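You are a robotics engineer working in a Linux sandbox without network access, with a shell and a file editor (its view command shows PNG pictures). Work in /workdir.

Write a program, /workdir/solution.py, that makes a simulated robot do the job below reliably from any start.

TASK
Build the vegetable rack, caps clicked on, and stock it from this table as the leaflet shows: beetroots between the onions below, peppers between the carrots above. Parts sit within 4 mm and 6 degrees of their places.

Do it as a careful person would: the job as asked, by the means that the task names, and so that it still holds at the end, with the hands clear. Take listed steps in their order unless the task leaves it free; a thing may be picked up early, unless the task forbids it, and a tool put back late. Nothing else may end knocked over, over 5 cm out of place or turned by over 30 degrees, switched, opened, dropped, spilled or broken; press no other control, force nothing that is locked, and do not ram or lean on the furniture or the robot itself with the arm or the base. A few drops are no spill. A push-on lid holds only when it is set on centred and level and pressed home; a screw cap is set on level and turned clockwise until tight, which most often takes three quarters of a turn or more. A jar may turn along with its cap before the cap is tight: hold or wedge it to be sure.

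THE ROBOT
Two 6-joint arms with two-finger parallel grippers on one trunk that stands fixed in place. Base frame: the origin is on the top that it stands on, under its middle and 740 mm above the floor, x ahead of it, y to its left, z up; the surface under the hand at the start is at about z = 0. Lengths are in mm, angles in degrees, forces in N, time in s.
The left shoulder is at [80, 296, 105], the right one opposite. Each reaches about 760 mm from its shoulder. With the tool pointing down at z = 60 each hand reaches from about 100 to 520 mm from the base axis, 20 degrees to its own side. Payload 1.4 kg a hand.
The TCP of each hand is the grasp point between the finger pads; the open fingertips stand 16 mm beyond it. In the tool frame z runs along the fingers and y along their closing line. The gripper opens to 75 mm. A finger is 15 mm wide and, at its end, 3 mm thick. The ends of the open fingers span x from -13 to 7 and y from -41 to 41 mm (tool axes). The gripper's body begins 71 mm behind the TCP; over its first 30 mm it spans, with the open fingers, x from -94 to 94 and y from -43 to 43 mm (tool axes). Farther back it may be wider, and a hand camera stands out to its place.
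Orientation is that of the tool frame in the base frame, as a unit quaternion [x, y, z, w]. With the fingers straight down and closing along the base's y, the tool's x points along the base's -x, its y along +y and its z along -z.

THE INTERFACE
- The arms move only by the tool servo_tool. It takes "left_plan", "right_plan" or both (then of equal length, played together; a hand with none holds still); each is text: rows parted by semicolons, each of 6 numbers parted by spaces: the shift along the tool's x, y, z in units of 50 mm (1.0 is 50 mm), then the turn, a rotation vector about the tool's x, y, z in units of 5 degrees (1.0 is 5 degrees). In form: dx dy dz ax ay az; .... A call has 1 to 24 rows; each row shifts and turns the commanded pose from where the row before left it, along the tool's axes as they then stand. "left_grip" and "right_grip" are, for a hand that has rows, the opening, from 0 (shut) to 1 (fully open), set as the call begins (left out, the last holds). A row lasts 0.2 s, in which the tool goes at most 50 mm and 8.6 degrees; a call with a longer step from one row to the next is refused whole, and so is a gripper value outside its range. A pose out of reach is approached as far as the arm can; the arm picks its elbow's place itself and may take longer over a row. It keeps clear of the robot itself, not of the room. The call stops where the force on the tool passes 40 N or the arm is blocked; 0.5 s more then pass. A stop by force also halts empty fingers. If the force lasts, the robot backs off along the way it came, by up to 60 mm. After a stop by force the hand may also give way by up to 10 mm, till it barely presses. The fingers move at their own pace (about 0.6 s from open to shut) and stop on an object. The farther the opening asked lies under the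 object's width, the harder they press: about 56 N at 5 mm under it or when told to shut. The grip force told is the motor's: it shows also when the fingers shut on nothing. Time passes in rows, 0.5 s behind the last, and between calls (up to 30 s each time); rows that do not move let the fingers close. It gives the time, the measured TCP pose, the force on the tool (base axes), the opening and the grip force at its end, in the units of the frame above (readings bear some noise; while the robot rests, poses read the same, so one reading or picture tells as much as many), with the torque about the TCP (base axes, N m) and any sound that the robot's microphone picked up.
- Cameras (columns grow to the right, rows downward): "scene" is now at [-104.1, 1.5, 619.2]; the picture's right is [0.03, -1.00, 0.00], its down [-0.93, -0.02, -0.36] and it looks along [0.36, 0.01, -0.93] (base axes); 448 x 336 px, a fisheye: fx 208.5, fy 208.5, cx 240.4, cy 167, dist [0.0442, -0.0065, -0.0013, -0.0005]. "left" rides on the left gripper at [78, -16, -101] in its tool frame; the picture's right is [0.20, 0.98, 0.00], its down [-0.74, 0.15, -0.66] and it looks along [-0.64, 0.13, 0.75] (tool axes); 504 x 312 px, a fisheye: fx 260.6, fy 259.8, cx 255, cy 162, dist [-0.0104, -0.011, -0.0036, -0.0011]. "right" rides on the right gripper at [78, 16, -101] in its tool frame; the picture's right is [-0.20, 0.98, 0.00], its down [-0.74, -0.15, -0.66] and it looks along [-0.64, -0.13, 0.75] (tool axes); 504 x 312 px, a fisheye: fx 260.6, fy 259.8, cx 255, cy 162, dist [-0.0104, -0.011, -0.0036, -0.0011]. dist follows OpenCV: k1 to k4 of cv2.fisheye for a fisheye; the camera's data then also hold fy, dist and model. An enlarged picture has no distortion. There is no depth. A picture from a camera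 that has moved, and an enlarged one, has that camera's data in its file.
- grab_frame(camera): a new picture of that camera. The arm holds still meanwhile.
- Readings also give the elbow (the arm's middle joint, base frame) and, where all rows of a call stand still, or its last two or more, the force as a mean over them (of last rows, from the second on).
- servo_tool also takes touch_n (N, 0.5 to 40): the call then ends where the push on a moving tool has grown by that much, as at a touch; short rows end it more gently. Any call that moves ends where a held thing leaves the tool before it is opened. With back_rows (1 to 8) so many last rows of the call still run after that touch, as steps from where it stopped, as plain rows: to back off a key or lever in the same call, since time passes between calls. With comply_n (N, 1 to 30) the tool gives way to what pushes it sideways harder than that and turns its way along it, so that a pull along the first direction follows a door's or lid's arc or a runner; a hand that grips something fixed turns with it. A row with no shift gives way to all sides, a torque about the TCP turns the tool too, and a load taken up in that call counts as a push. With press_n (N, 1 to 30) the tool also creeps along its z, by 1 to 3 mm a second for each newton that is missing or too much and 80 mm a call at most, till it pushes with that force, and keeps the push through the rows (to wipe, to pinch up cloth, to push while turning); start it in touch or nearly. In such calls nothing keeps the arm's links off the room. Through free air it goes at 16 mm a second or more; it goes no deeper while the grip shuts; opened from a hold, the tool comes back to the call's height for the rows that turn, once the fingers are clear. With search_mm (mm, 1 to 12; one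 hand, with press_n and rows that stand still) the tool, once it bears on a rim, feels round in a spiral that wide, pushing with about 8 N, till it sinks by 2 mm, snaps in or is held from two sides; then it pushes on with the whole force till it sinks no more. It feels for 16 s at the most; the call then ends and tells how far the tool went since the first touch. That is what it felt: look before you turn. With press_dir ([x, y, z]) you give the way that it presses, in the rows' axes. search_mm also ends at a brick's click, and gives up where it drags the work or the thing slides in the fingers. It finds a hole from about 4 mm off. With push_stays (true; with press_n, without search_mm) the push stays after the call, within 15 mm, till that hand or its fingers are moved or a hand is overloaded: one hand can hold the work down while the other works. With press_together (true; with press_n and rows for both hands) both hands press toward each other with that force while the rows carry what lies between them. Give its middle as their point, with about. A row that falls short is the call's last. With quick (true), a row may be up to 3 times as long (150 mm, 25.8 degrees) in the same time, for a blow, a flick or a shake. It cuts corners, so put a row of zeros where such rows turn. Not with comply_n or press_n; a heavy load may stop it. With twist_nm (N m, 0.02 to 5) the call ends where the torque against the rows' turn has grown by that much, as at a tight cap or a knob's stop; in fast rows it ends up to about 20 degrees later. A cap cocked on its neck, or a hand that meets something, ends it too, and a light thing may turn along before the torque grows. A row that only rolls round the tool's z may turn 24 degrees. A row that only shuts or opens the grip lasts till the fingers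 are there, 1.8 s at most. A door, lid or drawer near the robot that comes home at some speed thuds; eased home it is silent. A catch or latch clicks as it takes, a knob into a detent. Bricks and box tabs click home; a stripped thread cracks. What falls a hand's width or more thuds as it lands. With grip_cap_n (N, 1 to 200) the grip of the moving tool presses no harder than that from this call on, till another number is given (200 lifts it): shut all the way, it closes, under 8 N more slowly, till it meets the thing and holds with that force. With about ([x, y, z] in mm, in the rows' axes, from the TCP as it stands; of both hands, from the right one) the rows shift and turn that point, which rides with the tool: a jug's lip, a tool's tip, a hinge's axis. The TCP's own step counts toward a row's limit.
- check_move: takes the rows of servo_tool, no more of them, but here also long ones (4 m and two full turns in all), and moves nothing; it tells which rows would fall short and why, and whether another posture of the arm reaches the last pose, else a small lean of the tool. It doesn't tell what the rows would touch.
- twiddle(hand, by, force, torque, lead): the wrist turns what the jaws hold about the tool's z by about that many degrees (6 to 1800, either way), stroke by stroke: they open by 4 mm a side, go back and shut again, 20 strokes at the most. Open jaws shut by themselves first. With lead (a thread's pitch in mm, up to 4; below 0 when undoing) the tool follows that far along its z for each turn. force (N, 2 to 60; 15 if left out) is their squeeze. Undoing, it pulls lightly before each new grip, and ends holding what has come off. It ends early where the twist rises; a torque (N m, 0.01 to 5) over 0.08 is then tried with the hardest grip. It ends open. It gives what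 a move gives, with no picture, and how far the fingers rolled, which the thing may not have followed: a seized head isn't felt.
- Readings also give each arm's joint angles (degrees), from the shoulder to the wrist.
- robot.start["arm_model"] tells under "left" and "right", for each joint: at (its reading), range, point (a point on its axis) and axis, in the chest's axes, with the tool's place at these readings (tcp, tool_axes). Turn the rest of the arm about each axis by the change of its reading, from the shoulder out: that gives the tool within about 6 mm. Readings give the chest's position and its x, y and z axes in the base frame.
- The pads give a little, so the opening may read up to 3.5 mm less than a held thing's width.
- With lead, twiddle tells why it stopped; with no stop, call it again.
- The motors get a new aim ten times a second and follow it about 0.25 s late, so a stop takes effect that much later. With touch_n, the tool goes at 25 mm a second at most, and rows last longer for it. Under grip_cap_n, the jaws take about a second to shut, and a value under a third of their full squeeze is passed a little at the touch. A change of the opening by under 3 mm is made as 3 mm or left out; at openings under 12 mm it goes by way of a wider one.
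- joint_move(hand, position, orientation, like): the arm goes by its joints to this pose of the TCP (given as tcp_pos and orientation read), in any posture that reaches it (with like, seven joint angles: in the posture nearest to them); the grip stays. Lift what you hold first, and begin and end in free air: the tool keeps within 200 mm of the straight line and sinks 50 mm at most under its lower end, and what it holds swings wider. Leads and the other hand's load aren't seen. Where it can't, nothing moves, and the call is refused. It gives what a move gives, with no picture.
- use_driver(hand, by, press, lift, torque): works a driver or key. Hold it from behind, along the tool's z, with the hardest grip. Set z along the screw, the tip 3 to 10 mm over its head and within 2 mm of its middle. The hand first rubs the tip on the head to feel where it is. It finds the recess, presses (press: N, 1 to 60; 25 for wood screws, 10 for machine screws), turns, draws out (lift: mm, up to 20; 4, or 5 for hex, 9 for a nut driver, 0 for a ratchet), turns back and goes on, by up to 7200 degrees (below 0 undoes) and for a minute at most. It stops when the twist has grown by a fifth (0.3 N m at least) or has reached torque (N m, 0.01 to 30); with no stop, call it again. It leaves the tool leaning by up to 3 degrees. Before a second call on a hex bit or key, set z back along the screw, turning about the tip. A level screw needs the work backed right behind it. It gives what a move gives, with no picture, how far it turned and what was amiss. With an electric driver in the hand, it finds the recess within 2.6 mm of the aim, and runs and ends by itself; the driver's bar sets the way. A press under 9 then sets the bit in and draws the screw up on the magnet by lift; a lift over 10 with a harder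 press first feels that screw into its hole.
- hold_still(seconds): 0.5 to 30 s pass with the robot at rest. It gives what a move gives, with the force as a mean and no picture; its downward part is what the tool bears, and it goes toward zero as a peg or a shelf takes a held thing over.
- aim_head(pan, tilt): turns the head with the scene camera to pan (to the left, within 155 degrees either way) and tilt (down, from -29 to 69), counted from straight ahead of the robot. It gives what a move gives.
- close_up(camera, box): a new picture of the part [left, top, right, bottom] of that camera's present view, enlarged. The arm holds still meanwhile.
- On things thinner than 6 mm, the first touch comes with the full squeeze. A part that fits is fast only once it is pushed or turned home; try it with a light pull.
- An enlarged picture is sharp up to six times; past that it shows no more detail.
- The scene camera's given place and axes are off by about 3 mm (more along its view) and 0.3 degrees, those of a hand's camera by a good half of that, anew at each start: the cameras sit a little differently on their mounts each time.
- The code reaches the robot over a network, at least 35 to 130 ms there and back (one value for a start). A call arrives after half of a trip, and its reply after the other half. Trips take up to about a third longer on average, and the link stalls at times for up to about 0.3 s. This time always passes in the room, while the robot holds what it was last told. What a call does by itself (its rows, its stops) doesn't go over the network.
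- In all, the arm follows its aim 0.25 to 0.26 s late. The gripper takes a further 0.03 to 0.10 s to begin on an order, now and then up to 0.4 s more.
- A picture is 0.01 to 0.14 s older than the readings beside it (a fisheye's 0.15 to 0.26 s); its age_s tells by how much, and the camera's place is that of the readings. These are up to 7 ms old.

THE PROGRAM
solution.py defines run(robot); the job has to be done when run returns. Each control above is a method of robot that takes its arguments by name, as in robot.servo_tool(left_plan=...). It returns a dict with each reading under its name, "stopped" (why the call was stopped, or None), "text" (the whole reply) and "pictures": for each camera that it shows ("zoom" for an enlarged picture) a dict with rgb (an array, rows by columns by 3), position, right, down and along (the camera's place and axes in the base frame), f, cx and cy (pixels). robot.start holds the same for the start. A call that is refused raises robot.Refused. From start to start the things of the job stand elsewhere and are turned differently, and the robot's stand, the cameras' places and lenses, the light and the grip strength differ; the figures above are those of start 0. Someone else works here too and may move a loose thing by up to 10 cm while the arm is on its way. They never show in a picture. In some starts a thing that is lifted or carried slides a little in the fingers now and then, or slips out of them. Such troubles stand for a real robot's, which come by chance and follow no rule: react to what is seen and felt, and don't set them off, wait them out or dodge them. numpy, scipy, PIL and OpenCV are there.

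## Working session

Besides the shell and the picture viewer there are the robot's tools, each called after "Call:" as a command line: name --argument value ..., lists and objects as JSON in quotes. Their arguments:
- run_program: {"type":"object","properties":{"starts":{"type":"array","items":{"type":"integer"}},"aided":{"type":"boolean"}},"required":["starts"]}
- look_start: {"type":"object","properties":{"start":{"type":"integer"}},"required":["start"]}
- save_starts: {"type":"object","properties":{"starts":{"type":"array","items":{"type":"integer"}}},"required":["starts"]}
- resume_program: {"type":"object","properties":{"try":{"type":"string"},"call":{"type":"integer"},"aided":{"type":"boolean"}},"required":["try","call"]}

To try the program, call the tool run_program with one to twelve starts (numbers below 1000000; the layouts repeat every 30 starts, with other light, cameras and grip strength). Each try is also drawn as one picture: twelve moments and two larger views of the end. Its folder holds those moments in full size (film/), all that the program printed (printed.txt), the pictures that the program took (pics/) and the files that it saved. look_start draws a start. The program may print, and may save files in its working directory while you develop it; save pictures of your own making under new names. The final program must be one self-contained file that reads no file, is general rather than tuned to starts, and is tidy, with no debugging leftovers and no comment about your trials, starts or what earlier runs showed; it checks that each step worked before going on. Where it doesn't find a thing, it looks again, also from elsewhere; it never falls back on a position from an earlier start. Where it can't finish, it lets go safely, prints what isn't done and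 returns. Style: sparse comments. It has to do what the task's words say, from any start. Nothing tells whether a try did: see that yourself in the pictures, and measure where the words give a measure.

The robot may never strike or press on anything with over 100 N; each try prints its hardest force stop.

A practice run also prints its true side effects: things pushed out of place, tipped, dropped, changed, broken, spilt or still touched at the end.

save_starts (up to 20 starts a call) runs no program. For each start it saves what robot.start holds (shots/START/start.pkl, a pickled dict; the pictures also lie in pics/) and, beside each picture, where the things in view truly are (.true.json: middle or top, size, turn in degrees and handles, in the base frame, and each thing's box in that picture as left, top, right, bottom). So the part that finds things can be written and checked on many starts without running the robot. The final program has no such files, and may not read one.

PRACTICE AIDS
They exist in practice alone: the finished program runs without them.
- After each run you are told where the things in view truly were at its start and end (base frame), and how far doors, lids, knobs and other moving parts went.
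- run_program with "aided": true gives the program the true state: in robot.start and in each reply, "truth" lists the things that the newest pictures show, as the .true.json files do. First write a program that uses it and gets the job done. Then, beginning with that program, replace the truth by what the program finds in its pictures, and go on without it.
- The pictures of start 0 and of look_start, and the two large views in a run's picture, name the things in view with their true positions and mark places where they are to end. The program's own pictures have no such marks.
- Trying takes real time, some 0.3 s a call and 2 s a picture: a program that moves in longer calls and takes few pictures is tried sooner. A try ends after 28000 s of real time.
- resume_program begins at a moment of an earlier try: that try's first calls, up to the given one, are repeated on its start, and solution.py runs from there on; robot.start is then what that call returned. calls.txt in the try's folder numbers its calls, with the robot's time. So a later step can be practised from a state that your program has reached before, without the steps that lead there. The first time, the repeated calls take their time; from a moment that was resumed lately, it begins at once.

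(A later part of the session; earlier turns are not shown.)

Call:
run_program --starts '[0,2,4,5,9,18,23,25]' --aided true

```text
start 0: the program ran to its end; ended at 439 s after 321 calls; force stops 0; side effects: vr post0 is still touched; picture: runs/021_start0/film.png
truly, at the start (base frame, mm): green basket middle [290.0, -85.0, 31.0], turned -92.0 degrees; yellow basket middle [326.0, 189.0, 31.0], turned 2.0 degrees; rack post middle [225.0, 350.0, 101.0], turned -91.0 degrees; rack post middle [285.0, 348.0, 101.0], turned -91.0 degrees; rack post middle [345.0, 347.0, 101.0], turned -91.0 degrees; rack post middle [405.0, 345.0, 101.0], turned -91.0 degrees; red onion middle [243.0, -306.0, 29.0], turned -94.0 degrees; red onion middle [340.0, -387.0, 29.0], turned 66.0 degrees; red onion middle [328.0, -470.0, 29.0], turned 106.0 degrees; red onion middle [429.0, -401.0, 29.0], turned -174.0 degrees; beetroot middle [237.0, -384.0, 27.0], turned -55.0 degrees; beetroot middle [444.0, -317.0, 27.0], turned 145.0 degrees; green pepper middle [228.0, -470.0, 42.0], turned -15.0 degrees; green pepper middle [344.0, -310.0, 42.0], turned 25.0 degrees; carrot middle [419.0, -58.0, 14.0], turned -90.0 degrees; carrot middle [479.0, -50.0, 14.0], turned 87.0 degrees
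truly, at the end (base frame, mm): green basket middle [211.0, -59.0, 31.0], turned -97.0 degrees; yellow basket middle [326.0, 189.0, 31.0], turned 2.0 degrees; rack post middle [243.0, -191.0, 176.0], turned 155.0 degrees; rack post middle [285.0, 348.0, 101.0], turned -91.0 degrees; rack post middle [345.0, 347.0, 101.0], turned -91.0 degrees; rack post middle [405.0, 345.0, 101.0], turned -91.0 degrees; red onion middle [243.0, -306.0, 29.0], turned -94.0 degrees; red onion middle [340.0, -387.0, 29.0], turned 66.0 degrees; red onion middle [328.0, -470.0, 29.0], turned 106.0 degrees; red onion middle [429.0, -401.0, 29.0], turned -174.0 degrees; beetroot middle [237.0, -384.0, 27.0], turned -55.0 degrees; beetroot middle [444.0, -317.0, 27.0], turned 145.0 degrees; green pepper middle [228.0, -470.0, 42.0], turned -15.0 degrees; green pepper middle [344.0, -310.0, 42.0], turned 25.0 degrees; carrot middle [419.0, -58.0, 14.0], turned -90.0 degrees; carrot middle [335.0, -146.0, 14.0], turned -92.0 degrees
[34 50s] SETBACK the green basket is not where it was
[181 286s] SETBACK the hand is held up
[202 312s] SETBACK the hand is held up
[293 406s] SETBACK the hand is held up
[321 439s] SETBACK the hand is held up
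[321 439s] END real 752s

start 2: the program ran to its end; ended at 1118 s after 712 calls; force stops 0; side effects: none; picture: runs/021_start2/film.png
truly, at the start (base frame, mm): green basket middle [251.0, -343.0, 31.0], turned -87.0 degrees; yellow basket middle [319.0, -85.0, 31.0], turned 177.0 degrees; rack post middle [244.0, 76.0, 101.0], turned -94.0 degrees; rack post middle [304.0, 72.0, 101.0], turned -94.0 degrees; rack post middle [364.0, 68.0, 101.0], turned -94.0 degrees; rack post middle [424.0, 64.0, 101.0], turned -94.0 degrees; red onion middle [142.0, -610.0, 29.0], turned -81.0 degrees; red onion middle [255.0, -666.0, 29.0], turned 79.0 degrees; red onion middle [262.0, -750.0, 29.0], turned 119.0 degrees; red onion middle [345.0, -660.0, 29.0], turned -161.0 degrees; beetroot middle [153.0, -687.0, 27.0], turned -42.0 degrees; beetroot middle [340.0, -575.0, 27.0], turned 158.0 degrees; green pepper middle [164.0, -772.0, 42.0], turned -2.0 degrees; green pepper middle [241.0, -590.0, 42.0], turned 38.0 degrees; carrot middle [410.0, -352.0, 14.0], turned -98.0 degrees; carrot middle [487.0, -347.0, 14.0], turned 83.0 degrees
truly, at the end (base frame, mm): green basket middle [252.0, -343.0, 31.0], turned -87.0 degrees; yellow basket middle [251.0, -343.0, 158.0], turned 93.0 degrees; rack post middle [208.0, -472.0, 107.0], turned 114.0 degrees; rack post middle [195.0, -219.0, 107.0], turned -107.0 degrees; rack post middle [308.0, -467.0, 107.0], turned -155.0 degrees; rack post middle [294.0, -214.0, 107.0], turned -117.0 degrees; red onion middle [280.0, -269.0, 29.0], turned 132.0 degrees; red onion middle [215.0, -274.0, 29.0], turned -98.0 degrees; red onion middle [221.0, -419.0, 29.0], turned -117.0 degrees; beetroot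 middle [218.0, -345.0, 27.0], turned -69.0 degrees; beetroot middle [287.0, -341.0, 27.0], turned -140.0 degrees; green pepper middle [164.0, -772.0, 42.0], turned -2.0 degrees; green pepper middle [241.0, -590.0, 42.0], turned 38.0 degrees; carrot middle [152.0, -28.0, 14.0], turned -91.0 degrees; post cap middle [308.0, -467.0, 200.0], turned -156.0 degrees; post cap middle [208.0, -472.0, 200.0], turned -154.0 degrees
[649 1006s] SETBACK the hand is held up
[664 1034s] SETBACK the hand is held up
[680 1062s] SETBACK the hand is held up
[697 1090s] SETBACK the hand is held up
[712 1118s] SETBACK the hand is held up
[712 1118s] END real 1705s

start 4: the program ran to its end; ended at 976 s after 633 calls; force stops 0; side effects: none; picture: runs/021_start4/film.png
truly, at the start (base frame, mm): green basket middle [272.0, -332.0, 31.0], turned -98.0 degrees; yellow basket middle [264.0, -78.0, 31.0], turned 0.0 degrees; rack post middle [168.0, 53.0, 101.0], turned -91.0 degrees; rack post middle [228.0, 52.0, 101.0], turned -91.0 degrees; rack post middle [288.0, 51.0, 101.0], turned -91.0 degrees; rack post middle [348.0, 51.0, 101.0], turned -91.0 degrees; red onion middle [149.0, -576.0, 29.0], turned -86.0 degrees; red onion middle [256.0, -642.0, 29.0], turned 74.0 degrees; red onion middle [255.0, -727.0, 29.0], turned 114.0 degrees; red onion middle [346.0, -645.0, 29.0], turned -166.0 degrees; beetroot middle [153.0, -653.0, 27.0], turned -47.0 degrees; beetroot middle [349.0, -559.0, 27.0], turned 153.0 degrees; green pepper middle [156.0, -740.0, 42.0], turned -7.0 degrees; green pepper middle [249.0, -566.0, 42.0], turned 33.0 degrees; carrot middle [413.0, -367.0, 14.0], turned -95.0 degrees; carrot middle [480.0, -352.0, 14.0], turned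 89.0 degrees
truly, at the end (base frame, mm): green basket middle [272.0, -332.0, 31.0], turned -98.0 degrees; yellow basket middle [272.0, -332.0, 157.0], turned -98.0 degrees; rack post middle [205.0, -450.0, 107.0], turned 172.0 degrees; rack post middle [240.0, -200.0, 107.0], turned -124.0 degrees; rack post middle [339.0, -214.0, 107.0], turned -98.0 degrees; red onion middle [149.0, -576.0, 29.0], turned -86.0 degrees; red onion middle [256.0, -642.0, 29.0], turned 74.0 degrees; red onion middle [255.0, -727.0, 29.0], turned 114.0 degrees; red onion middle [346.0, -645.0, 29.0], turned -166.0 degrees; beetroot middle [153.0, -653.0, 27.0], turned -47.0 degrees; green pepper middle [268.0, -376.0, 168.0], turned 55.0 degrees; green pepper middle [281.0, -290.0, 168.0], turned 75.0 degrees; carrot middle [324.0, -339.0, 144.0], turned 80.0 degrees; carrot middle [225.0, -325.0, 144.0], turned 80.0 degrees; post cap middle [304.0, -464.0, 199.0], turned -16.0 degrees; post cap middle [339.0, -214.0, 200.0], turned -34.0 degrees
[421 640s] SETBACK no way to move a carrot
[633 974s] END real 1464s

start 5: the program ran to its end; ended at 1101 s after 738 calls; force stops 0; side effects: none; picture: runs/021_start5/film.png
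truly, at the start (base frame, mm): green basket middle [237.0, 38.0, 31.0], turned -83.0 degrees; yellow basket middle [414.0, 312.0, 31.0], turned -10.0 degrees; rack post middle [224.0, 478.0, 101.0], turned -90.0 degrees; rack post middle [284.0, 478.0, 101.0], turned -90.0 degrees; rack post middle [344.0, 478.0, 101.0], turned -90.0 degrees; rack post middle [404.0, 477.0, 101.0], turned -90.0 degrees; red onion middle [220.0, -228.0, 29.0], turned -84.0 degrees; red onion middle [330.0, -291.0, 29.0], turned 76.0 degrees; red onion middle [332.0, -375.0, 29.0], turned 116.0 degrees; red onion middle [420.0, -290.0, 29.0], turned -164.0 degrees; beetroot middle [228.0, -306.0, 27.0], turned -45.0 degrees; beetroot middle [420.0, -205.0, 27.0], turned 155.0 degrees; green pepper middle [234.0, -392.0, 42.0], turned -5.0 degrees; green pepper middle [320.0, -215.0, 42.0], turned 35.0 degrees; carrot middle [389.0, 37.0, 14.0], turned -101.0 degrees; carrot middle [465.0, 39.0, 14.0], turned 84.0 degrees
truly, at the end (base frame, mm): green basket middle [237.0, 38.0, 31.0], turned -83.0 degrees; yellow basket middle [237.0, 38.0, 157.0], turned -83.0 degrees; rack post middle [272.0, 170.0, 107.0], turned -173.0 degrees; rack post middle [202.0, -93.0, 107.0], turned 158.0 degrees; rack post middle [301.0, -82.0, 107.0], turned -173.0 degrees; rack post middle [173.0, 158.0, 107.0], turned -175.0 degrees; red onion middle [220.0, -228.0, 29.0], turned -84.0 degrees; red onion middle [330.0, -291.0, 29.0], turned 76.0 degrees; red onion middle [332.0, -375.0, 29.0], turned 116.0 degrees; red onion middle [420.0, -290.0, 29.0], turned -164.0 degrees; beetroot middle [228.0, -306.0, 27.0], turned -45.0 degrees; beetroot middle [420.0, -205.0, 27.0], turned 155.0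 degrees; green pepper middle [232.0, 84.0, 168.0], turned 125.0 degrees; green pepper middle [245.0, -8.0, 168.0], turned 67.0 degrees; carrot middle [192.0, 32.0, 144.0], turned 95.0 degrees; carrot middle [290.0, 44.0, 144.0], turned 95.0 degrees
[252 418s] SETBACK no free way
[738 1098s] END real 1703s

start 9: the program ran to its end; ended at 716 s after 483 calls; force stops 0; side effects: none; picture: runs/021_start9/film.png
truly, at the start (base frame, mm): green basket middle [233.0, -21.0, 31.0], turned -83.0 degrees; yellow basket middle [412.0, 242.0, 31.0], turned -1.0 degrees; rack post middle [220.0, 411.0, 101.0], turned -86.0 degrees; rack post middle [280.0, 415.0, 101.0], turned -86.0 degrees; rack post middle [340.0, 419.0, 101.0], turned -86.0 degrees; rack post middle [400.0, 423.0, 101.0], turned -86.0 degrees; red onion middle [229.0, -257.0, 29.0], turned -95.0 degrees; red onion middle [325.0, -339.0, 29.0], turned 65.0 degrees; red onion middle [311.0, -423.0, 29.0], turned 105.0 degrees; red onion middle [413.0, -355.0, 29.0], turned -175.0 degrees; beetroot middle [221.0, -335.0, 27.0], turned -56.0 degrees; beetroot middle [429.0, -271.0, 27.0], turned 144.0 degrees; green pepper middle [211.0, -421.0, 42.0], turned -16.0 degrees; green pepper middle [330.0, -262.0, 42.0], turned 24.0 degrees; carrot middle [386.0, 9.0, 14.0], turned -98.0 degrees; carrot middle [464.0, 16.0, 14.0], turned 103.0 degrees
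truly, at the end (base frame, mm): green basket middle [233.0, -21.0, 31.0], turned -83.0 degrees; yellow basket middle [233.0, -21.0, 158.0], turned -83.0 degrees; rack post middle [298.0, -140.0, 107.0], turned 178.0 degrees; rack post middle [199.0, -152.0, 107.0], turned -164.0 degrees; rack post middle [169.0, 99.0, 107.0], turned -143.0 degrees; rack post middle [268.0, 111.0, 107.0], turned -150.0 degrees; red onion middle [229.0, -257.0, 29.0], turned -95.0 degrees; red onion middle [325.0, -339.0, 29.0], turned 65.0 degrees; red onion middle [311.0, -423.0, 29.0], turned 105.0 degrees; red onion middle [413.0, -355.0, 29.0], turned -175.0 degrees; beetroot middle [221.0, -335.0, 27.0], turned -56.0 degrees; beetroot middle [429.0, -271.0, 27.0], turned 144.0 degrees; green pepper middle [211.0, -421.0, 42.0], turned -16.0 degrees; green pepper middle [330.0, -262.0, 42.0], turned 24.0 degrees; carrot middle [222.0, 267.0, 14.0], turned 89.0 degrees; carrot middle [464.0, 16.0, 14.0], turned 103.0 degrees
[271 436s] SETBACK no free way
[445 694s] SETBACK no way to move a cap
[459 702s] SETBACK no way to move a cap
[471 702s] SETBACK no way to move a cap
[483 702s] SETBACK no way to move a cap
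[483 702s] END real 1150s

start 18: the program ran to its end; ended at 949 s after 575 calls; force stops 0; side effects: vr carrot0 is still touched; picture: runs/021_start18/film.png
truly, at the start (base frame, mm): green basket middle [177.0, 62.0, 31.0], turned -73.0 degrees; yellow basket middle [334.0, 355.0, 31.0], turned 0.0 degrees; rack post middle [132.0, 523.0, 101.0], turned -99.0 degrees; rack post middle [191.0, 514.0, 101.0], turned -99.0 degrees; rack post middle [250.0, 504.0, 101.0], turned -99.0 degrees; rack post middle [309.0, 495.0, 101.0], turned -99.0 degrees; red onion middle [227.0, -174.0, 29.0], turned -92.0 degrees; red onion middle [328.0, -251.0, 29.0], turned 68.0 degrees; red onion middle [319.0, -335.0, 29.0], turned 108.0 degrees; red onion middle [417.0, -262.0, 29.0], turned -172.0 degrees; beetroot middle [224.0, -252.0, 27.0], turned -53.0 degrees; beetroot middle [428.0, -177.0, 27.0], turned 147.0 degrees; green pepper middle [219.0, -339.0, 42.0], turned -13.0 degrees; green pepper middle [328.0, -174.0, 42.0], turned 27.0 degrees; carrot middle [350.0, 152.0, 14.0], turned -91.0 degrees; carrot middle [474.0, 84.0, 14.0], turned 93.0 degrees
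truly, at the end (base frame, mm): green basket middle [177.0, 62.0, 31.0], turned -73.0 degrees; yellow basket middle [178.0, 63.0, 157.0], turned -73.0 degrees; rack post middle [92.0, 168.0, 107.0], turned 114.0 degrees; rack post middle [168.0, -73.0, 107.0], turned 174.0 degrees; red onion middle [227.0, -174.0, 29.0], turned -92.0 degrees; red onion middle [328.0, -251.0, 29.0], turned 68.0 degrees; red onion middle [319.0, -335.0, 29.0], turned 108.0 degrees; red onion middle [417.0, -262.0, 29.0], turned -172.0 degrees; beetroot middle [224.0, -252.0, 27.0], turned -53.0 degrees; beetroot middle [428.0, -177.0, 27.0], turned 147.0 degrees; green pepper middle [219.0, -339.0, 42.0], turned -13.0 degrees; green pepper middle [328.0, -174.0, 42.0], turned 27.0 degrees; carrot middle [334.0, 211.0, 14.0], turned -180.0 degrees; carrot middle [229.0, 76.0, 144.0], turned 107.0 degrees; post cap middle [93.0, 169.0, 200.0], turned -24.0 degrees; post cap middle [168.0, -73.0, 200.0], turned 136.0 degrees
[487 786s] SETBACK the hand is held up
[509 825s] SETBACK the hand is held up
[531 866s] SETBACK the hand is held up
[553 906s] SETBACK the hand is held up
[575 949s] SETBACK the hand is held up
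[575 949s] END real 1410s

start 23: the program ran to its end; ended at 1319 s after 910 calls; force stops 0; side effects: none; picture: runs/021_start23/film.png
truly, at the start (base frame, mm): green basket middle [212.0, -5.0, 31.0], turned -173.0 degrees; yellow basket middle [254.0, 198.0, 31.0], turned 0.0 degrees; rack post middle [238.0, 376.0, 101.0], turned -92.0 degrees; rack post middle [298.0, 373.0, 101.0], turned -92.0 degrees; rack post middle [358.0, 371.0, 101.0], turned -92.0 degrees; rack post middle [417.0, 369.0, 101.0], turned -92.0 degrees; red onion middle [201.0, -323.0, 29.0], turned -80.0 degrees; red onion middle [315.0, -378.0, 29.0], turned 80.0 degrees; red onion middle [323.0, -462.0, 29.0], turned 120.0 degrees; red onion middle [405.0, -371.0, 29.0], turned -160.0 degrees; beetroot middle [214.0, -400.0, 27.0], turned -41.0 degrees; beetroot middle [399.0, -286.0, 27.0], turned 159.0 degrees; green pepper middle [226.0, -486.0, 42.0], turned -1.0 degrees; green pepper middle [301.0, -303.0, 42.0], turned 39.0 degrees; carrot middle [406.0, -57.0, 14.0], turned -97.0 degrees; carrot middle [478.0, -66.0, 14.0], turned 85.0 degrees
truly, at the end (base frame, mm): green basket middle [212.0, -5.0, 31.0], turned -173.0 degrees; yellow basket middle [212.0, -4.0, 157.0], turned 6.0 degrees; rack post middle [332.0, 59.0, 107.0], turned -149.0 degrees; rack post middle [92.0, -68.0, 107.0], turned 152.0 degrees; rack post middle [343.0, -40.0, 107.0], turned -147.0 degrees; rack post middle [81.0, 31.0, 107.0], turned 180.0 degrees; red onion middle [144.0, -47.0, 29.0], turned -33.0 degrees; red onion middle [136.0, 20.0, 29.0], turned 95.0 degrees; green pepper middle [170.0, -7.0, 168.0], turned 152.0 degrees; green pepper middle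 [257.0, 3.0, 168.0], turned 101.0 degrees; carrot middle [216.0, -53.0, 144.0], turned -173.0 degrees; carrot middle [203.0, 48.0, 145.0], turned -174.0 degrees; post cap middle [92.0, -68.0, 200.0], turned -11.0 degrees; post cap middle [332.0, 60.0, 200.0], turned 4.0 degrees; post cap middle [343.0, -40.0, 200.0], turned -67.0 degrees; post cap middle [81.0, 31.0, 200.0], turned -104.0 degrees
[692 1024s] SETBACK no free way
[910 1316s] END real 2072s

start 25: the program ran to its end; ended at 1148 s after 732 calls; force stops 0; side effects: none; picture: runs/021_start25/film.png
truly, at the start (base frame, mm): green basket middle [210.0, 35.0, 31.0], turned -177.0 degrees; yellow basket middle [412.0, 311.0, 31.0], turned -3.0 degrees; rack post middle [317.0, 457.0, 101.0], turned -88.0 degrees; rack post middle [377.0, 459.0, 101.0], turned -88.0 degrees; rack post middle [437.0, 462.0, 101.0], turned -88.0 degrees; rack post middle [497.0, 464.0, 101.0], turned -88.0 degrees; red onion middle [195.0, -205.0, 29.0], turned -79.0 degrees; red onion middle [311.0, -257.0, 29.0], turned 81.0 degrees; red onion middle [320.0, -341.0, 29.0], turned 121.0 degrees; red onion middle [400.0, -248.0, 29.0], turned -159.0 degrees; beetroot middle [210.0, -281.0, 27.0], turned -40.0 degrees; beetroot middle [392.0, -163.0, 27.0], turned 160.0 degrees; green pepper middle [224.0, -367.0, 42.0], turned 0.0 degrees; green pepper middle [294.0, -182.0, 42.0], turned 40.0 degrees; carrot middle [406.0, 57.0, 14.0], turned -100.0 degrees; carrot middle [488.0, 65.0, 14.0], turned 91.0 degrees
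truly, at the end (base frame, mm): green basket middle [213.0, -28.0, 31.0], turned -167.0 degrees; yellow basket middle [213.0, -28.0, 157.0], turned -167.0 degrees; rack post middle [101.0, -105.0, 107.0], turned 167.0 degrees; rack post middle [348.0, -48.0, 107.0], turned -167.0 degrees; rack post middle [79.0, -8.0, 107.0], turned 160.0 degrees; rack post middle [325.0, 49.0, 107.0], turned -167.0 degrees; red onion middle [195.0, -205.0, 29.0], turned -79.0 degrees; red onion middle [311.0, -257.0, 29.0], turned 81.0 degrees; red onion middle [320.0, -341.0, 29.0], turned 121.0 degrees; red onion middle [400.0, -248.0, 29.0], turned -159.0 degrees; beetroot middle [210.0, -281.0, 27.0], turned -40.0 degrees; beetroot middle [392.0, -163.0, 27.0], turned 160.0 degrees; green pepper middle [258.0, -19.0, 168.0], turned 136.0 degrees; green pepper middle [171.0, -36.0, 168.0], turned 74.0 degrees; carrot middle [205.0, 19.0, 144.0], turned 12.0 degrees; carrot middle [222.0, -83.0, 144.0], turned 13.0 degrees
[33 45s] SETBACK the green basket is not where it was
[315 491s] SETBACK no free way
[395 643s] SETBACK no free way
[732 1145s] END real 1779s
```

```bash
cd /workdir && grep "TAKE\|PLACED\|MEND\|NUDGE\|SETB\|TEXT\|LOWERED\|lean\|HUNT" runs/021_start23/log.txt | sed 's/array//g' | cut -c1-210
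```

```text
[67 105s] TAKE right onion (402.4 -372.8 29.0 h0.0 t0.0) -> (277.2 36.5 28.1 h46.5 t0.0) slot cost 1.0 2.8 pitch 50 50 [-16 -10 140  10  80 -12] [ 64   6 126  10 102  14]
[91 148s] PLACED onion (278.7 39.5 28.2 h-0.0 t0.0) local [2.  2.8 0. ] misfit 0.86 TRUE (([-0.3,  0.4,  1. ]), -114.0, 16)
[91 148s] TAKE right onion (310.7 -380.8 29.0 h0.0 t0.0) -> (284.7 -31.1 28.1 h126.5 t0.0) slot cost 0.9 2.9 pitch 75 75 [-26  11 114  69  94  75] [ 64  10 117  41  97 -63]
[115 196s] PLACED onion (283.3 -28.0 28.1 h-0.0 t0.0) local [-1.1  3.2 -0. ] misfit 0.84 TRUE (([-1.6,  0. ,  1. ]), -55.0, 16)
[115 196s] TAKE right onion (318.7 -462.5 29.0 h0.0 t0.0) -> (131.9 19.9 28.1 h-33.5 t0.0) slot cost 0.2 0.8 pitch 80 80 [-29  22 100  67  94 -19] [ 70  11 116  52  80 103]
[135 235s] PLACED onion (133.9 17.9 28.1 h-0.0 t0.0) local [ 1.8 -2.2  0. ] misfit 0.71 TRUE (([0.6, 0.1, 1. ]), 95.0, 16)
[135 235s] TAKE right onion (197.1 -323.0 29.0 h0.0 t0.0) -> (139.6 -47.6 28.1 h66.5 t0.0) slot cost 1.1 3.2 pitch 75 75 [-15 -16 140  65  78 -36] [ 68  10 115  54  75   2]
[156 270s] PLACED onion (140.6 -46.5 28.1 h-0.0 t0.0) local [1.1 1.1 0. ] misfit 0.38 TRUE (([0.4, 0.6, 1. ]), -33.0, 16)
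[172 278s] TAKE right beetroot (211.0 -402.7 27.0 h0.0 t0.0) -> (204.7 28.2 26.1 h96.5 t0.0) slot cost 0.3 0.4 pitch 70 70 [-43 -32 147  52  74 -52] [ 69  13 111  38  81 -26]
[194 322s] PLACED beetroot (208.2 28.9 26.2 h-0.0 t0.0) local [3.8 0.2 0. ] misfit 0.96 TRUE (([ 1.9, -2. ,  1. ]), 42.0, 0)
[194 322s] TAKE right beetroot (394.4 -287.1 27.0 h0.0 t0.0) -> (212.1 -39.4 26.2 h96.5 t0.0) slot cost 3.2 3.3 pitch 90 90 [  4  20 102  59  90  -6] [ 69  16 107  57  90 -28]
[214 355s] PLACED beetroot (213.4 -36.8 26.2 h-0.0 t0.0) local [1.5 2.5 0. ] misfit 0.72 TRUE (([0.1, 1.8, 1. ]), -115.0, 0)
[232 364s] MEND beetroot [ 2.5 -2.2  0. ] misfit 0.83 0 TRUE (([ 1.9, -2. ,  1. ]), 42.0, 0)
[232 364s] TAKE left beetroot (207.5 26.3 26.2 h0.0 t0.0) -> (204.7 28.2 26.2 h-83.5 t0.0) slot cost 0.5 0.5 pitch 80 80 [ 62  13 111  50  82 -48] [ 61  12 112  47  85 -22]
[252 400s] PLACED beetroot (205.5 27.9 26.2 h0.0 t0.0) local [ 1.1 -0.3  0. ] misfit 0.28 TRUE (([0.3, 1.2, 1. ]), 68.0, 0)
[270 408s] TAKE left post (295.6 374.1 5.9 h177.7 t0.0) -> (88.5 -69.6 12.1 h-103.5 t0.0) slot cost 0.0 0.7 pitch 65 65 [-17 -17 116  56  90   1] [ 82   8  91  57  80 -19]
[312 476s] LOWERED True [ 0.7 -1.4  9.4 -0.3 -0.   0.1]
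[316 481s] PLACED post (87.9 -69.5 12.0 h6.5 t0.4) local [-0.3  0.1 -0.1] misfit 0.09 TRUE (([-0.4,  1.1,  0. ]), 147.0, 0)
[316 481s] TAKE left post (415.5 369.3 5.9 h177.7 t0.0) -> (76.9 29.7 12.1 h-83.5 t0.0) slot cost 0.0 0.7 pitch 70 70 [-11  13  86  61  89  -3] [ 84 -10 107  62  89   1]
[346 530s] LOWERED True [-0.1 -0.8  7.   0.1  0.1  0.2]
[350 536s] PLACED post (76.0 29.8 11.9 h6.5 t0.6) local [-0.7  0.2 -0.2] misfit 0.18 TRUE (([-0.3,  0.8,  0. ]), 177.0, 0)
[350 536s] TAKE left post (355.5 371.7 5.9 h177.7 t0.0) -> (339.4 -41.0 12.3 h-43.5 t0.0) slot cost 0.1 0.1 pitch 60 60 [-13  -8 112  47  93   4] [50 20 78 52 93  6]
[393 595s] LOWERED True [-3.1  1.5  6.4  0.4  0.7  0. ]
[397 600s] PLACED post (340.5 -40.9 13.0 h6.5 t0.6) local [ 0.8 -0.   0.7] misfit 0.22 TRUE (([-0.7, -0.7,  0. ]), -153.0, 0)
[397 600s] TAKE left post (235.6 376.5 6.0 h177.7 t0.0) -> (328.4 58.5 12.3 h-43.5 t0.0) slot cost 0.0 0.0 pitch 65 65 [-24 -29 123  62  88  -5] [40  7 93 55 88 -3]
[426 644s] LOWERED True [ 0.7 -0.9  7.7  0.  -0.2 -0.1]
[430 650s] PLACED post (328.5 58.6 12.5 h6.5 t0.5) local [0.1 0.2 0.2] misfit 0.09 TRUE (([ 0.4, -1.1,  0. ]), -153.0, 0)
[451 657s] TAKE right yellow (250.9 197.4 0.1 h179.8 t0.0) -> (208.3 -5.6 128.5 h-173.5 t0.0) slot cost 1.0 1.2 pitch 64 64 [ 72  33  79  55 112  71] [ 64 -13 104  71 108  55]
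[481 707s] LOWERED True [ 1.5  0.4 -1.8 -0.  -0.1 -0.1]
[485 712s] PLACED yellow (208.7 -5.5 127.4 h6.4 t0.1) local [ 0.6  0.2 -1.1] misfit 0.21 TRUE (([ 0. ,  0. , -1.2]), 6.0, 0)
[494 720s] TAKE right cap (373.5 -198.6 0.0 h0.0 t0.0) -> (340.0 -41.1 189.4 h16.4 t0.1) slot cost 3.0 4.4 pitch 60 60 [ 21  -6 137  19  91   0] [ 51   7  79  69 107  31]
[513 752s] LOWERED True [ 1.3  0.6  2.5  0.1 -0.3 -0.1]
[514 754s]    lean 5 err [ 1.3  0.7  0.6  0.6 -0.1 -0.1] F [-0.1  0.1  6.8] clicks 0
[515 756s]    lean 10 err [-0.6  0.5 -1.   0.5  0.5  0.1] F [-1.3 -1.1  8.4] clicks 0
[516 757s]    lean 15 err [-0.7  0.5 -2.5  0.6  0.7  0. ] F [ 0.2 -0.3 14.8] clicks 0
[517 759s] TEXT heard: snap
[517 759s]    lean 20 err [-1.7  1.1 -4.6  0.3  1.2  0.2] F [-0.3 -0.9 16.2] clicks 0
[518 760s]    lean 25 err [-2.5  1.8 -8.9 -0.   1.9  0.2] F [-1.4 -2.  18.5] clicks 0
[519 762s]    lean 30 err [ -3.    2.6 -12.3  -0.3   2.5   0.4] F [-1.6 -2.8 21.8] clicks 0
[521 768s]    lean 0 err [ 2.6  0.2  0.8  0.2 -0.6 -0.2] F [2.  2.7 4.3] clicks 0
[525 773s] PLACED cap (341.2 -40.6 190.1 h6.4 t0.2) local [1.1 0.4 0.9] misfit 0.32 TRUE None
[525 773s] TAKE right cap (431.6 -192.6 0.0 h0.0 t0.0) -> (88.6 -69.4 189.0 h96.4 t0.1) slot cost 2.7 7.2 pitch 65 65 [ 18  10 118  27  90  -2] [ 88 -18 101  73  87  -7]
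[552 808s] LOWERED True [ 0.   0.3  4.5  0.1 -0.   0.1]
[553 810s]    lean 5 err [-0.7 -0.1  2.3  0.6  0.4  0. ] F [0.1 0.5 8.4] clicks 0
[554 811s]    lean 10 err [-1.7 -0.3  1.8  0.5  0.7  0. ] F [ 0.6  0.5 12. ] clicks 0
[555 812s] TEXT heard: snap
[555 812s]    lean 15 err [-3.4 -0.7 -0.1 -0.1  1.   0.2] F [ 0.1  0.5 16.7] clicks 0
[556 813s]    lean 20 err [-3.8 -2.8 -3.6 -0.8  1.4  0.1] F [ 0.4  1.1 20.7] clicks 0
[557 815s]    lean 25 err [-5.1 -3.3 -4.4 -1.1  1.8  0.3] F [ 0.1 -2.7 20.3] clicks 0
[558 816s]    lean 30 err [-6.4 -3.5 -4.5 -1.2  2.1  0.3] F [ 0.4  1.  26.7] clicks 0
[559 820s]    lean 0 err [-0.1  0.3  1.8  0.8  0.2 -0.1] F [-2.  -1.2  2.6] clicks 0
[563 825s] PLACED cap (89.4 -68.9 188.9 h6.6 t1.3) local [0.8 0.6 0.2] misfit 0.26 TRUE None
[563 825s] TAKE right cap (439.7 96.3 0.0 h0.0 t0.0) -> (77.2 29.8 188.9 h96.5 t0.2) slot cost 2.9 7.4 pitch 65 65 [ 47  52  54  53  77 -31] [91  3 83 70 88 -5]
[595 874s] LOWERED True [ 0.   0.2  4.4 -0.  -0.1  0. ]
[596 876s]    lean 5 err [ 0.5 -0.1  2.7  0.5  0.3 -0.2] F [-0.2  1.7  9.3] clicks 0
[597 878s]    lean 10 err [-0.3 -0.5  1.8  0.3  0.6 -0.1] F [ 0.3  1.1 13. ] clicks 0
[598 879s] TEXT heard: snap
[598 879s]    lean 15 err [-2.2 -1.9  0.1 -0.2  0.8  0.1] F [-0.2 -1.8 14. ] clicks 0
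[599 881s]    lean 20 err [-2.5 -2.5 -2.  -0.8  1.   0.1] F [ 0.4 -0.6 19.5] clicks 0
[600 882s]    lean 25 err [-2.7 -3.2 -5.7 -1.5  1.3  0.2] F [-1.6 -3.  20. ] clicks 0
[601 883s]    lean 30 err [-3.7 -3.7 -6.2 -1.9  1.6  0.3] F [-0.2 -0.6 26.7] clicks 0
[602 888s]    lean 0 err [ 0.9  0.2  2.2  0.4  0.1 -0. ] F [ 0.  -1.5  1.5] clicks 0
[606 893s] PLACED cap (78.0 31.5 189.7 h6.5 t0.5) local [1.2 1.7 0.5] misfit 0.52 TRUE None
[606 893s] TAKE left cap (387.5 74.3 0.0 h0.0 t0.0) -> (328.4 58.4 191.3 h-13.5 t0.5) slot cost 6.6 8.8 pitch 55 55 [ 26  20 110  29  62 -48] [ 46   2  87  60 108  28]
[640 945s] LOWERED True [ 0.1 -0.5  4.2  0.1  0.2  0. ]
[641 947s]    lean 5 err [-0.7 -1.3  2.6 -0.4 -0.4 -0.2] F [1.6 0.3 8.1] clicks 0
[642 949s]    lean 10 err [-1.3 -1.3  1.7 -0.3 -0.4 -0.3] F [0.4 1.4 9.5] clicks 0
[643 951s] TEXT heard: snap
[643 951s]    lean 15 err [-2.5 -0.3 -0.1  0.3  0.  -0.4] F [-0.3  0.9 13.1] clicks 0
[644 952s]    lean 20 err [-4.2  1.4 -3.5  0.8  0.6 -0.3] F [ 1.4 -0.6 20.7] clicks 0
[645 954s]    lean 25 err [-3.6  1.4 -6.7  1.3  1.  -0.3] F [ 0.9  0.1 24.1] clicks 0
[646 956s]    lean 30 err [-3.9  1.7 -7.3  1.5  1.  -0.3] F [-0.2 -1.8 29.4] clicks 0
[648 963s]    lean 0 err [-1.  -0.7  2.4 -0.4 -0.6  0.1] F [-1.6  2.2  0.1] clicks 0
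[652 968s] PLACED cap (329.9 58.9 190.3 h6.2 t0.2) local [0.9 0.5 0.9] misfit 0.29 TRUE (([ 0.5, -0.1,  3. ]), 3.0, 0)
[662 973s] TAKE right carrot (401.6 -75.8 13.5 h84.0 t86.0) -> (212.5 -35.1 143.6 h9.0 t86.0) slot cost 1.5 8.0 pitch 75 75 [ 38  28  91  51  80 -45] [ 63   6  90  76 102  55]
[665 984s] TAKE right carrot (402.4 -59.8 13.5 h83.2 t86.0) -> (212.5 -35.1 143.6 h9.0 t86.0) slot cost 0.9 7.3 pitch 75 75 [ 42  34  82  53  80 -41] [ 60   9  87  76 102  52]
[668 987s] TAKE right carrot (469.7 -70.4 13.5 h-96.2 t86.0) -> (203.3 44.3 143.8 h9.0 t86.0) slot cost 2.5 6.4 pitch 71 71 [ 40  40  76  58 108 -43] [  75    3   99   61   91 -110]
[692 1024s] PLACED carrot (202.8 44.4 144.8 h6.1 t86.0) local [ 0.3  0.1 -0.6] misfit 0.17 TRUE (([-2.5,  2.7, -3.5]), -174.0, 9)
[692 1024s] TAKE right carrot (403.2 -72.4 13.5 h81.8 t86.0) -> (212.5 -35.1 144.7 h9.8 t85.5) slot cost 0.6 7.1 pitch 75 75 [ 38  29  90  51  80 -43] [ 63   6  90  76 103  55]
[692 1024s] SETBACK no free way
[704 1038s] MEND carrot [ 0.3  1.2 -2.8] misfit 0.77 0 TRUE (([-2.5,  2.7, -3.5]), -174.0, 9)
[704 1038s] TAKE right carrot (403.2 -72.4 13.5 h81.8 t86.0) -> (212.3 -34.9 143.6 h8.6 t85.9) slot cost 0.6 7.1 pitch 75 75 [ 38  29  90  51  80 -43] [ 63   6  90  76 102  55]
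[727 1081s] PLACED carrot (218.8 -32.8 143.8 h9.6 t86.0) local [-0.1 21.4  6.7] misfit 5.61 TRUE (([-1.5, 24.9,  9.4]), -171.0, 9)
[740 1090s] MEND carrot [-0.1 22.5  9.6] misfit 6.10 0 TRUE (([-1.5, 24.9,  9.4]), -171.0, 9)
[740 1090s] TAKE left carrot (221.5 -31.6 143.6 h10.4 t86.1) -> (214.5 -54.9 143.5 h8.4 t86.0) slot cost 1.7 4.2 pitch 73 73 [  60    7   93   64   83 -110] [  62   11   88   65   83 -110]
[763 1128s] PLACED carrot (213.7 -56.2 143.7 h9.1 t86.0) local [-0.1 -1.1 -0.8] misfit 0.42 TRUE (([-1.5,  0.9, -2. ]), -173.0, 9)
[777 1138s] TAKE right pepper (292.7 -301.0 42.0 h0.0 t0.0) -> (252.7 -0.8 168.2 h56.5 t0.1) slot cost 0.2 0.2 pitch 70 70 [  2 -23 139  45  91   2] [62  9 83 69 92  5]
[801 1180s] PLACED pepper (251.3 1.5 168.3 h0.0 t0.1) local [-1.1  2.5 -0.1] misfit 0.68 TRUE (([1.6, 2.5, 1. ]), 95.0, 3)
[801 1180s] TAKE right pepper (221.0 -484.4 42.0 h0.0 t0.0) -> (165.2 -10.7 168.2 h76.4 t0.2) slot cost 0.6 0.6 pitch 60 60 [-46 -27 142  39 107  30] [ 75 -10 104  57  89  -1]
[826 1226s] PLACED pepper (166.9 -9.3 168.3 h0.0 t0.0) local [1.6 0.9 0. ] misfit 0.46 TRUE (([1.1, 3.5, 1. ]), 155.0, 3)
[840 1233s] MEND pepper [-0.2  3.9 -0.1] misfit 0.99 0 TRUE (([1.6, 3.3, 1. ]), 95.0, 3)
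[840 1233s] TAKE right pepper (252.2 3.7 168.1 h-0.0 t0.1) -> (252.9 -0.2 168.2 h66.4 t0.1) slot cost 0.2 0.2 pitch 70 70 [62 10 82 69 91  2] [61  9 83 69 88 -5]
[861 1266s] PLACED pepper (253.4 -3.0 168.4 h-0.0 t0.0) local [ 0.5 -2.8 -0.1] misfit 0.72 TRUE (([1.5, 1.5, 1. ]), 101.0, 3)
[875 1274s] MEND pepper [-1.9  5.1  0. ] misfit 1.35 0 TRUE (([1.2, 4.2, 1. ]), 155.0, 3)
[875 1274s] TAKE right pepper (163.0 -5.2 168.2 h0.0 t0.1) -> (165.4 -10.0 168.1 h76.5 t0.2) slot cost 0.2 0.2 pitch 70 70 [75  1 91 69 88 -4] [75  0 92 68 89 -1]
[896 1308s] PLACED pepper (166.6 -11.6 168.9 h-0.0 t0.0) local [ 1.2 -1.6  0.3] misfit 0.51 TRUE (([1.9, 1.4, 1. ]), 152.0, 3)
```

View /workdir/runs/021_start23/film.png

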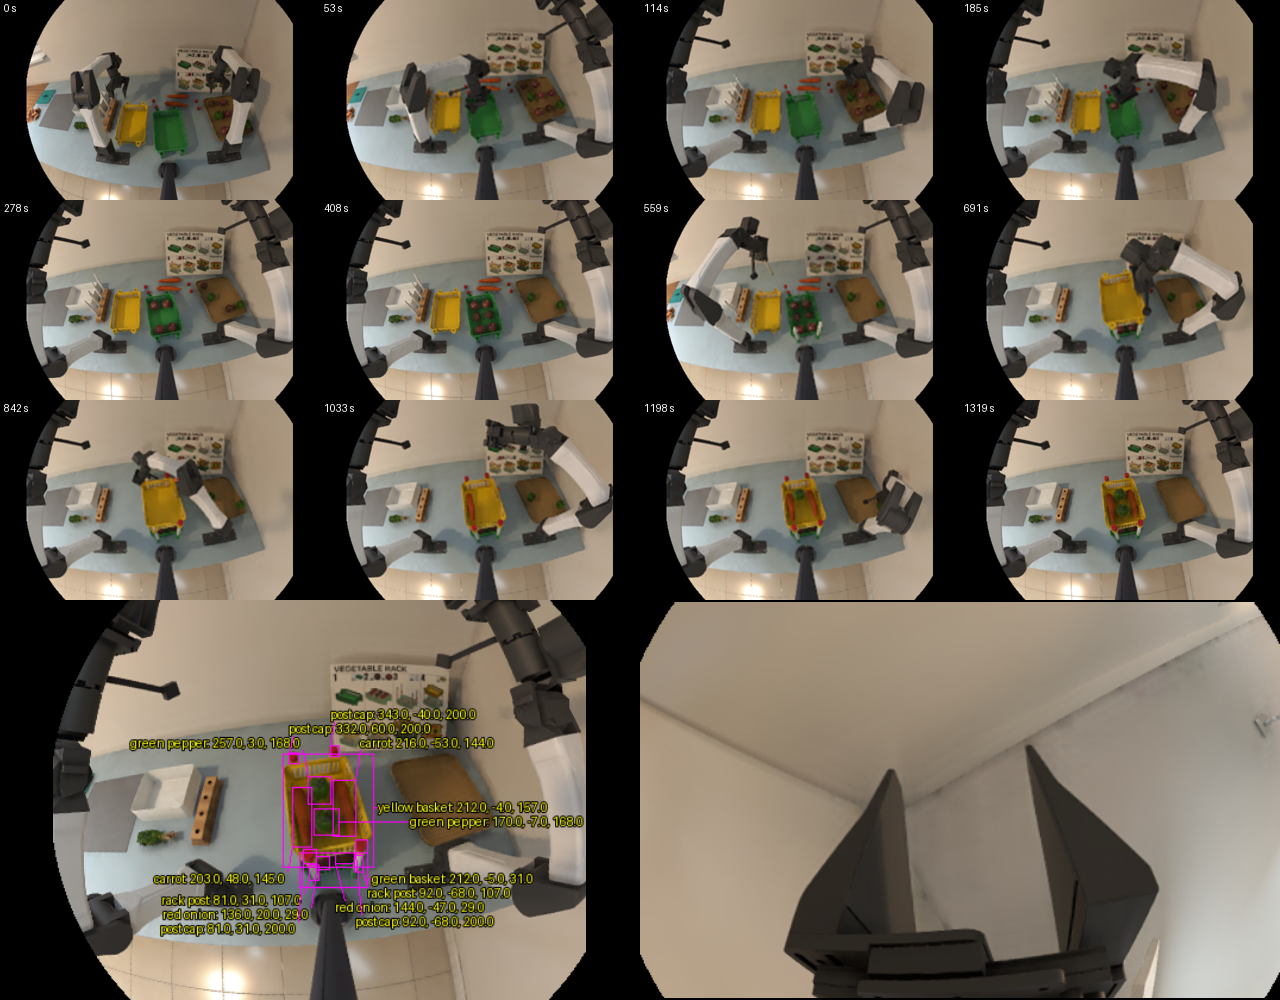

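```bash
cd /workdir; wc -l src/*.py dev/*.py; cat build.sh; ls runs | tail -20
```

```text
   112 src/p1_geometry.py
   393 src/p2_vision.py
   302 src/p3_arm.py
   336 src/p4_plan.py
   357 src/p5_table.py
   485 src/p6_job.py
    19 dev/e1.py
    38 dev/e2.py
    21 dev/e3.py
    32 dev/e4.py
    11 dev/e5.py
   143 dev/fit0.py
     3 dev/full.py
   128 dev/harness.py
    94 dev/lib0.py
     8 dev/mix.py
    54 dev/offline.py
     5 dev/rack.py
     4 dev/resume.py
     3 dev/state.py
     5 dev/t1.py
     7 dev/t2.py
    12 dev/t3.py
    23 dev/t4.py
    23 dev/t5.py
  2618 total
#!/bin/sh
# build.sh            -> final program
# build.sh dev/tN.py  -> with the development harness
cd /workdir
if [ -n "$1" ]; then cat src/p*.py dev/harness.py "$@" > solution.py; else cat src/p*.py > solution.py; fi
python3 -c "import ast;ast.parse(open('solution.py').read())" && wc -l solution.py
014_start0
015_start0
016_start0
017_start0
017_start2
018_start0
018_start2
019_start0
020_start0
020_start18
020_start2
020_start23
021_start0
021_start18
021_start2
021_start23
021_start25
021_start4
021_start5
021_start9
```

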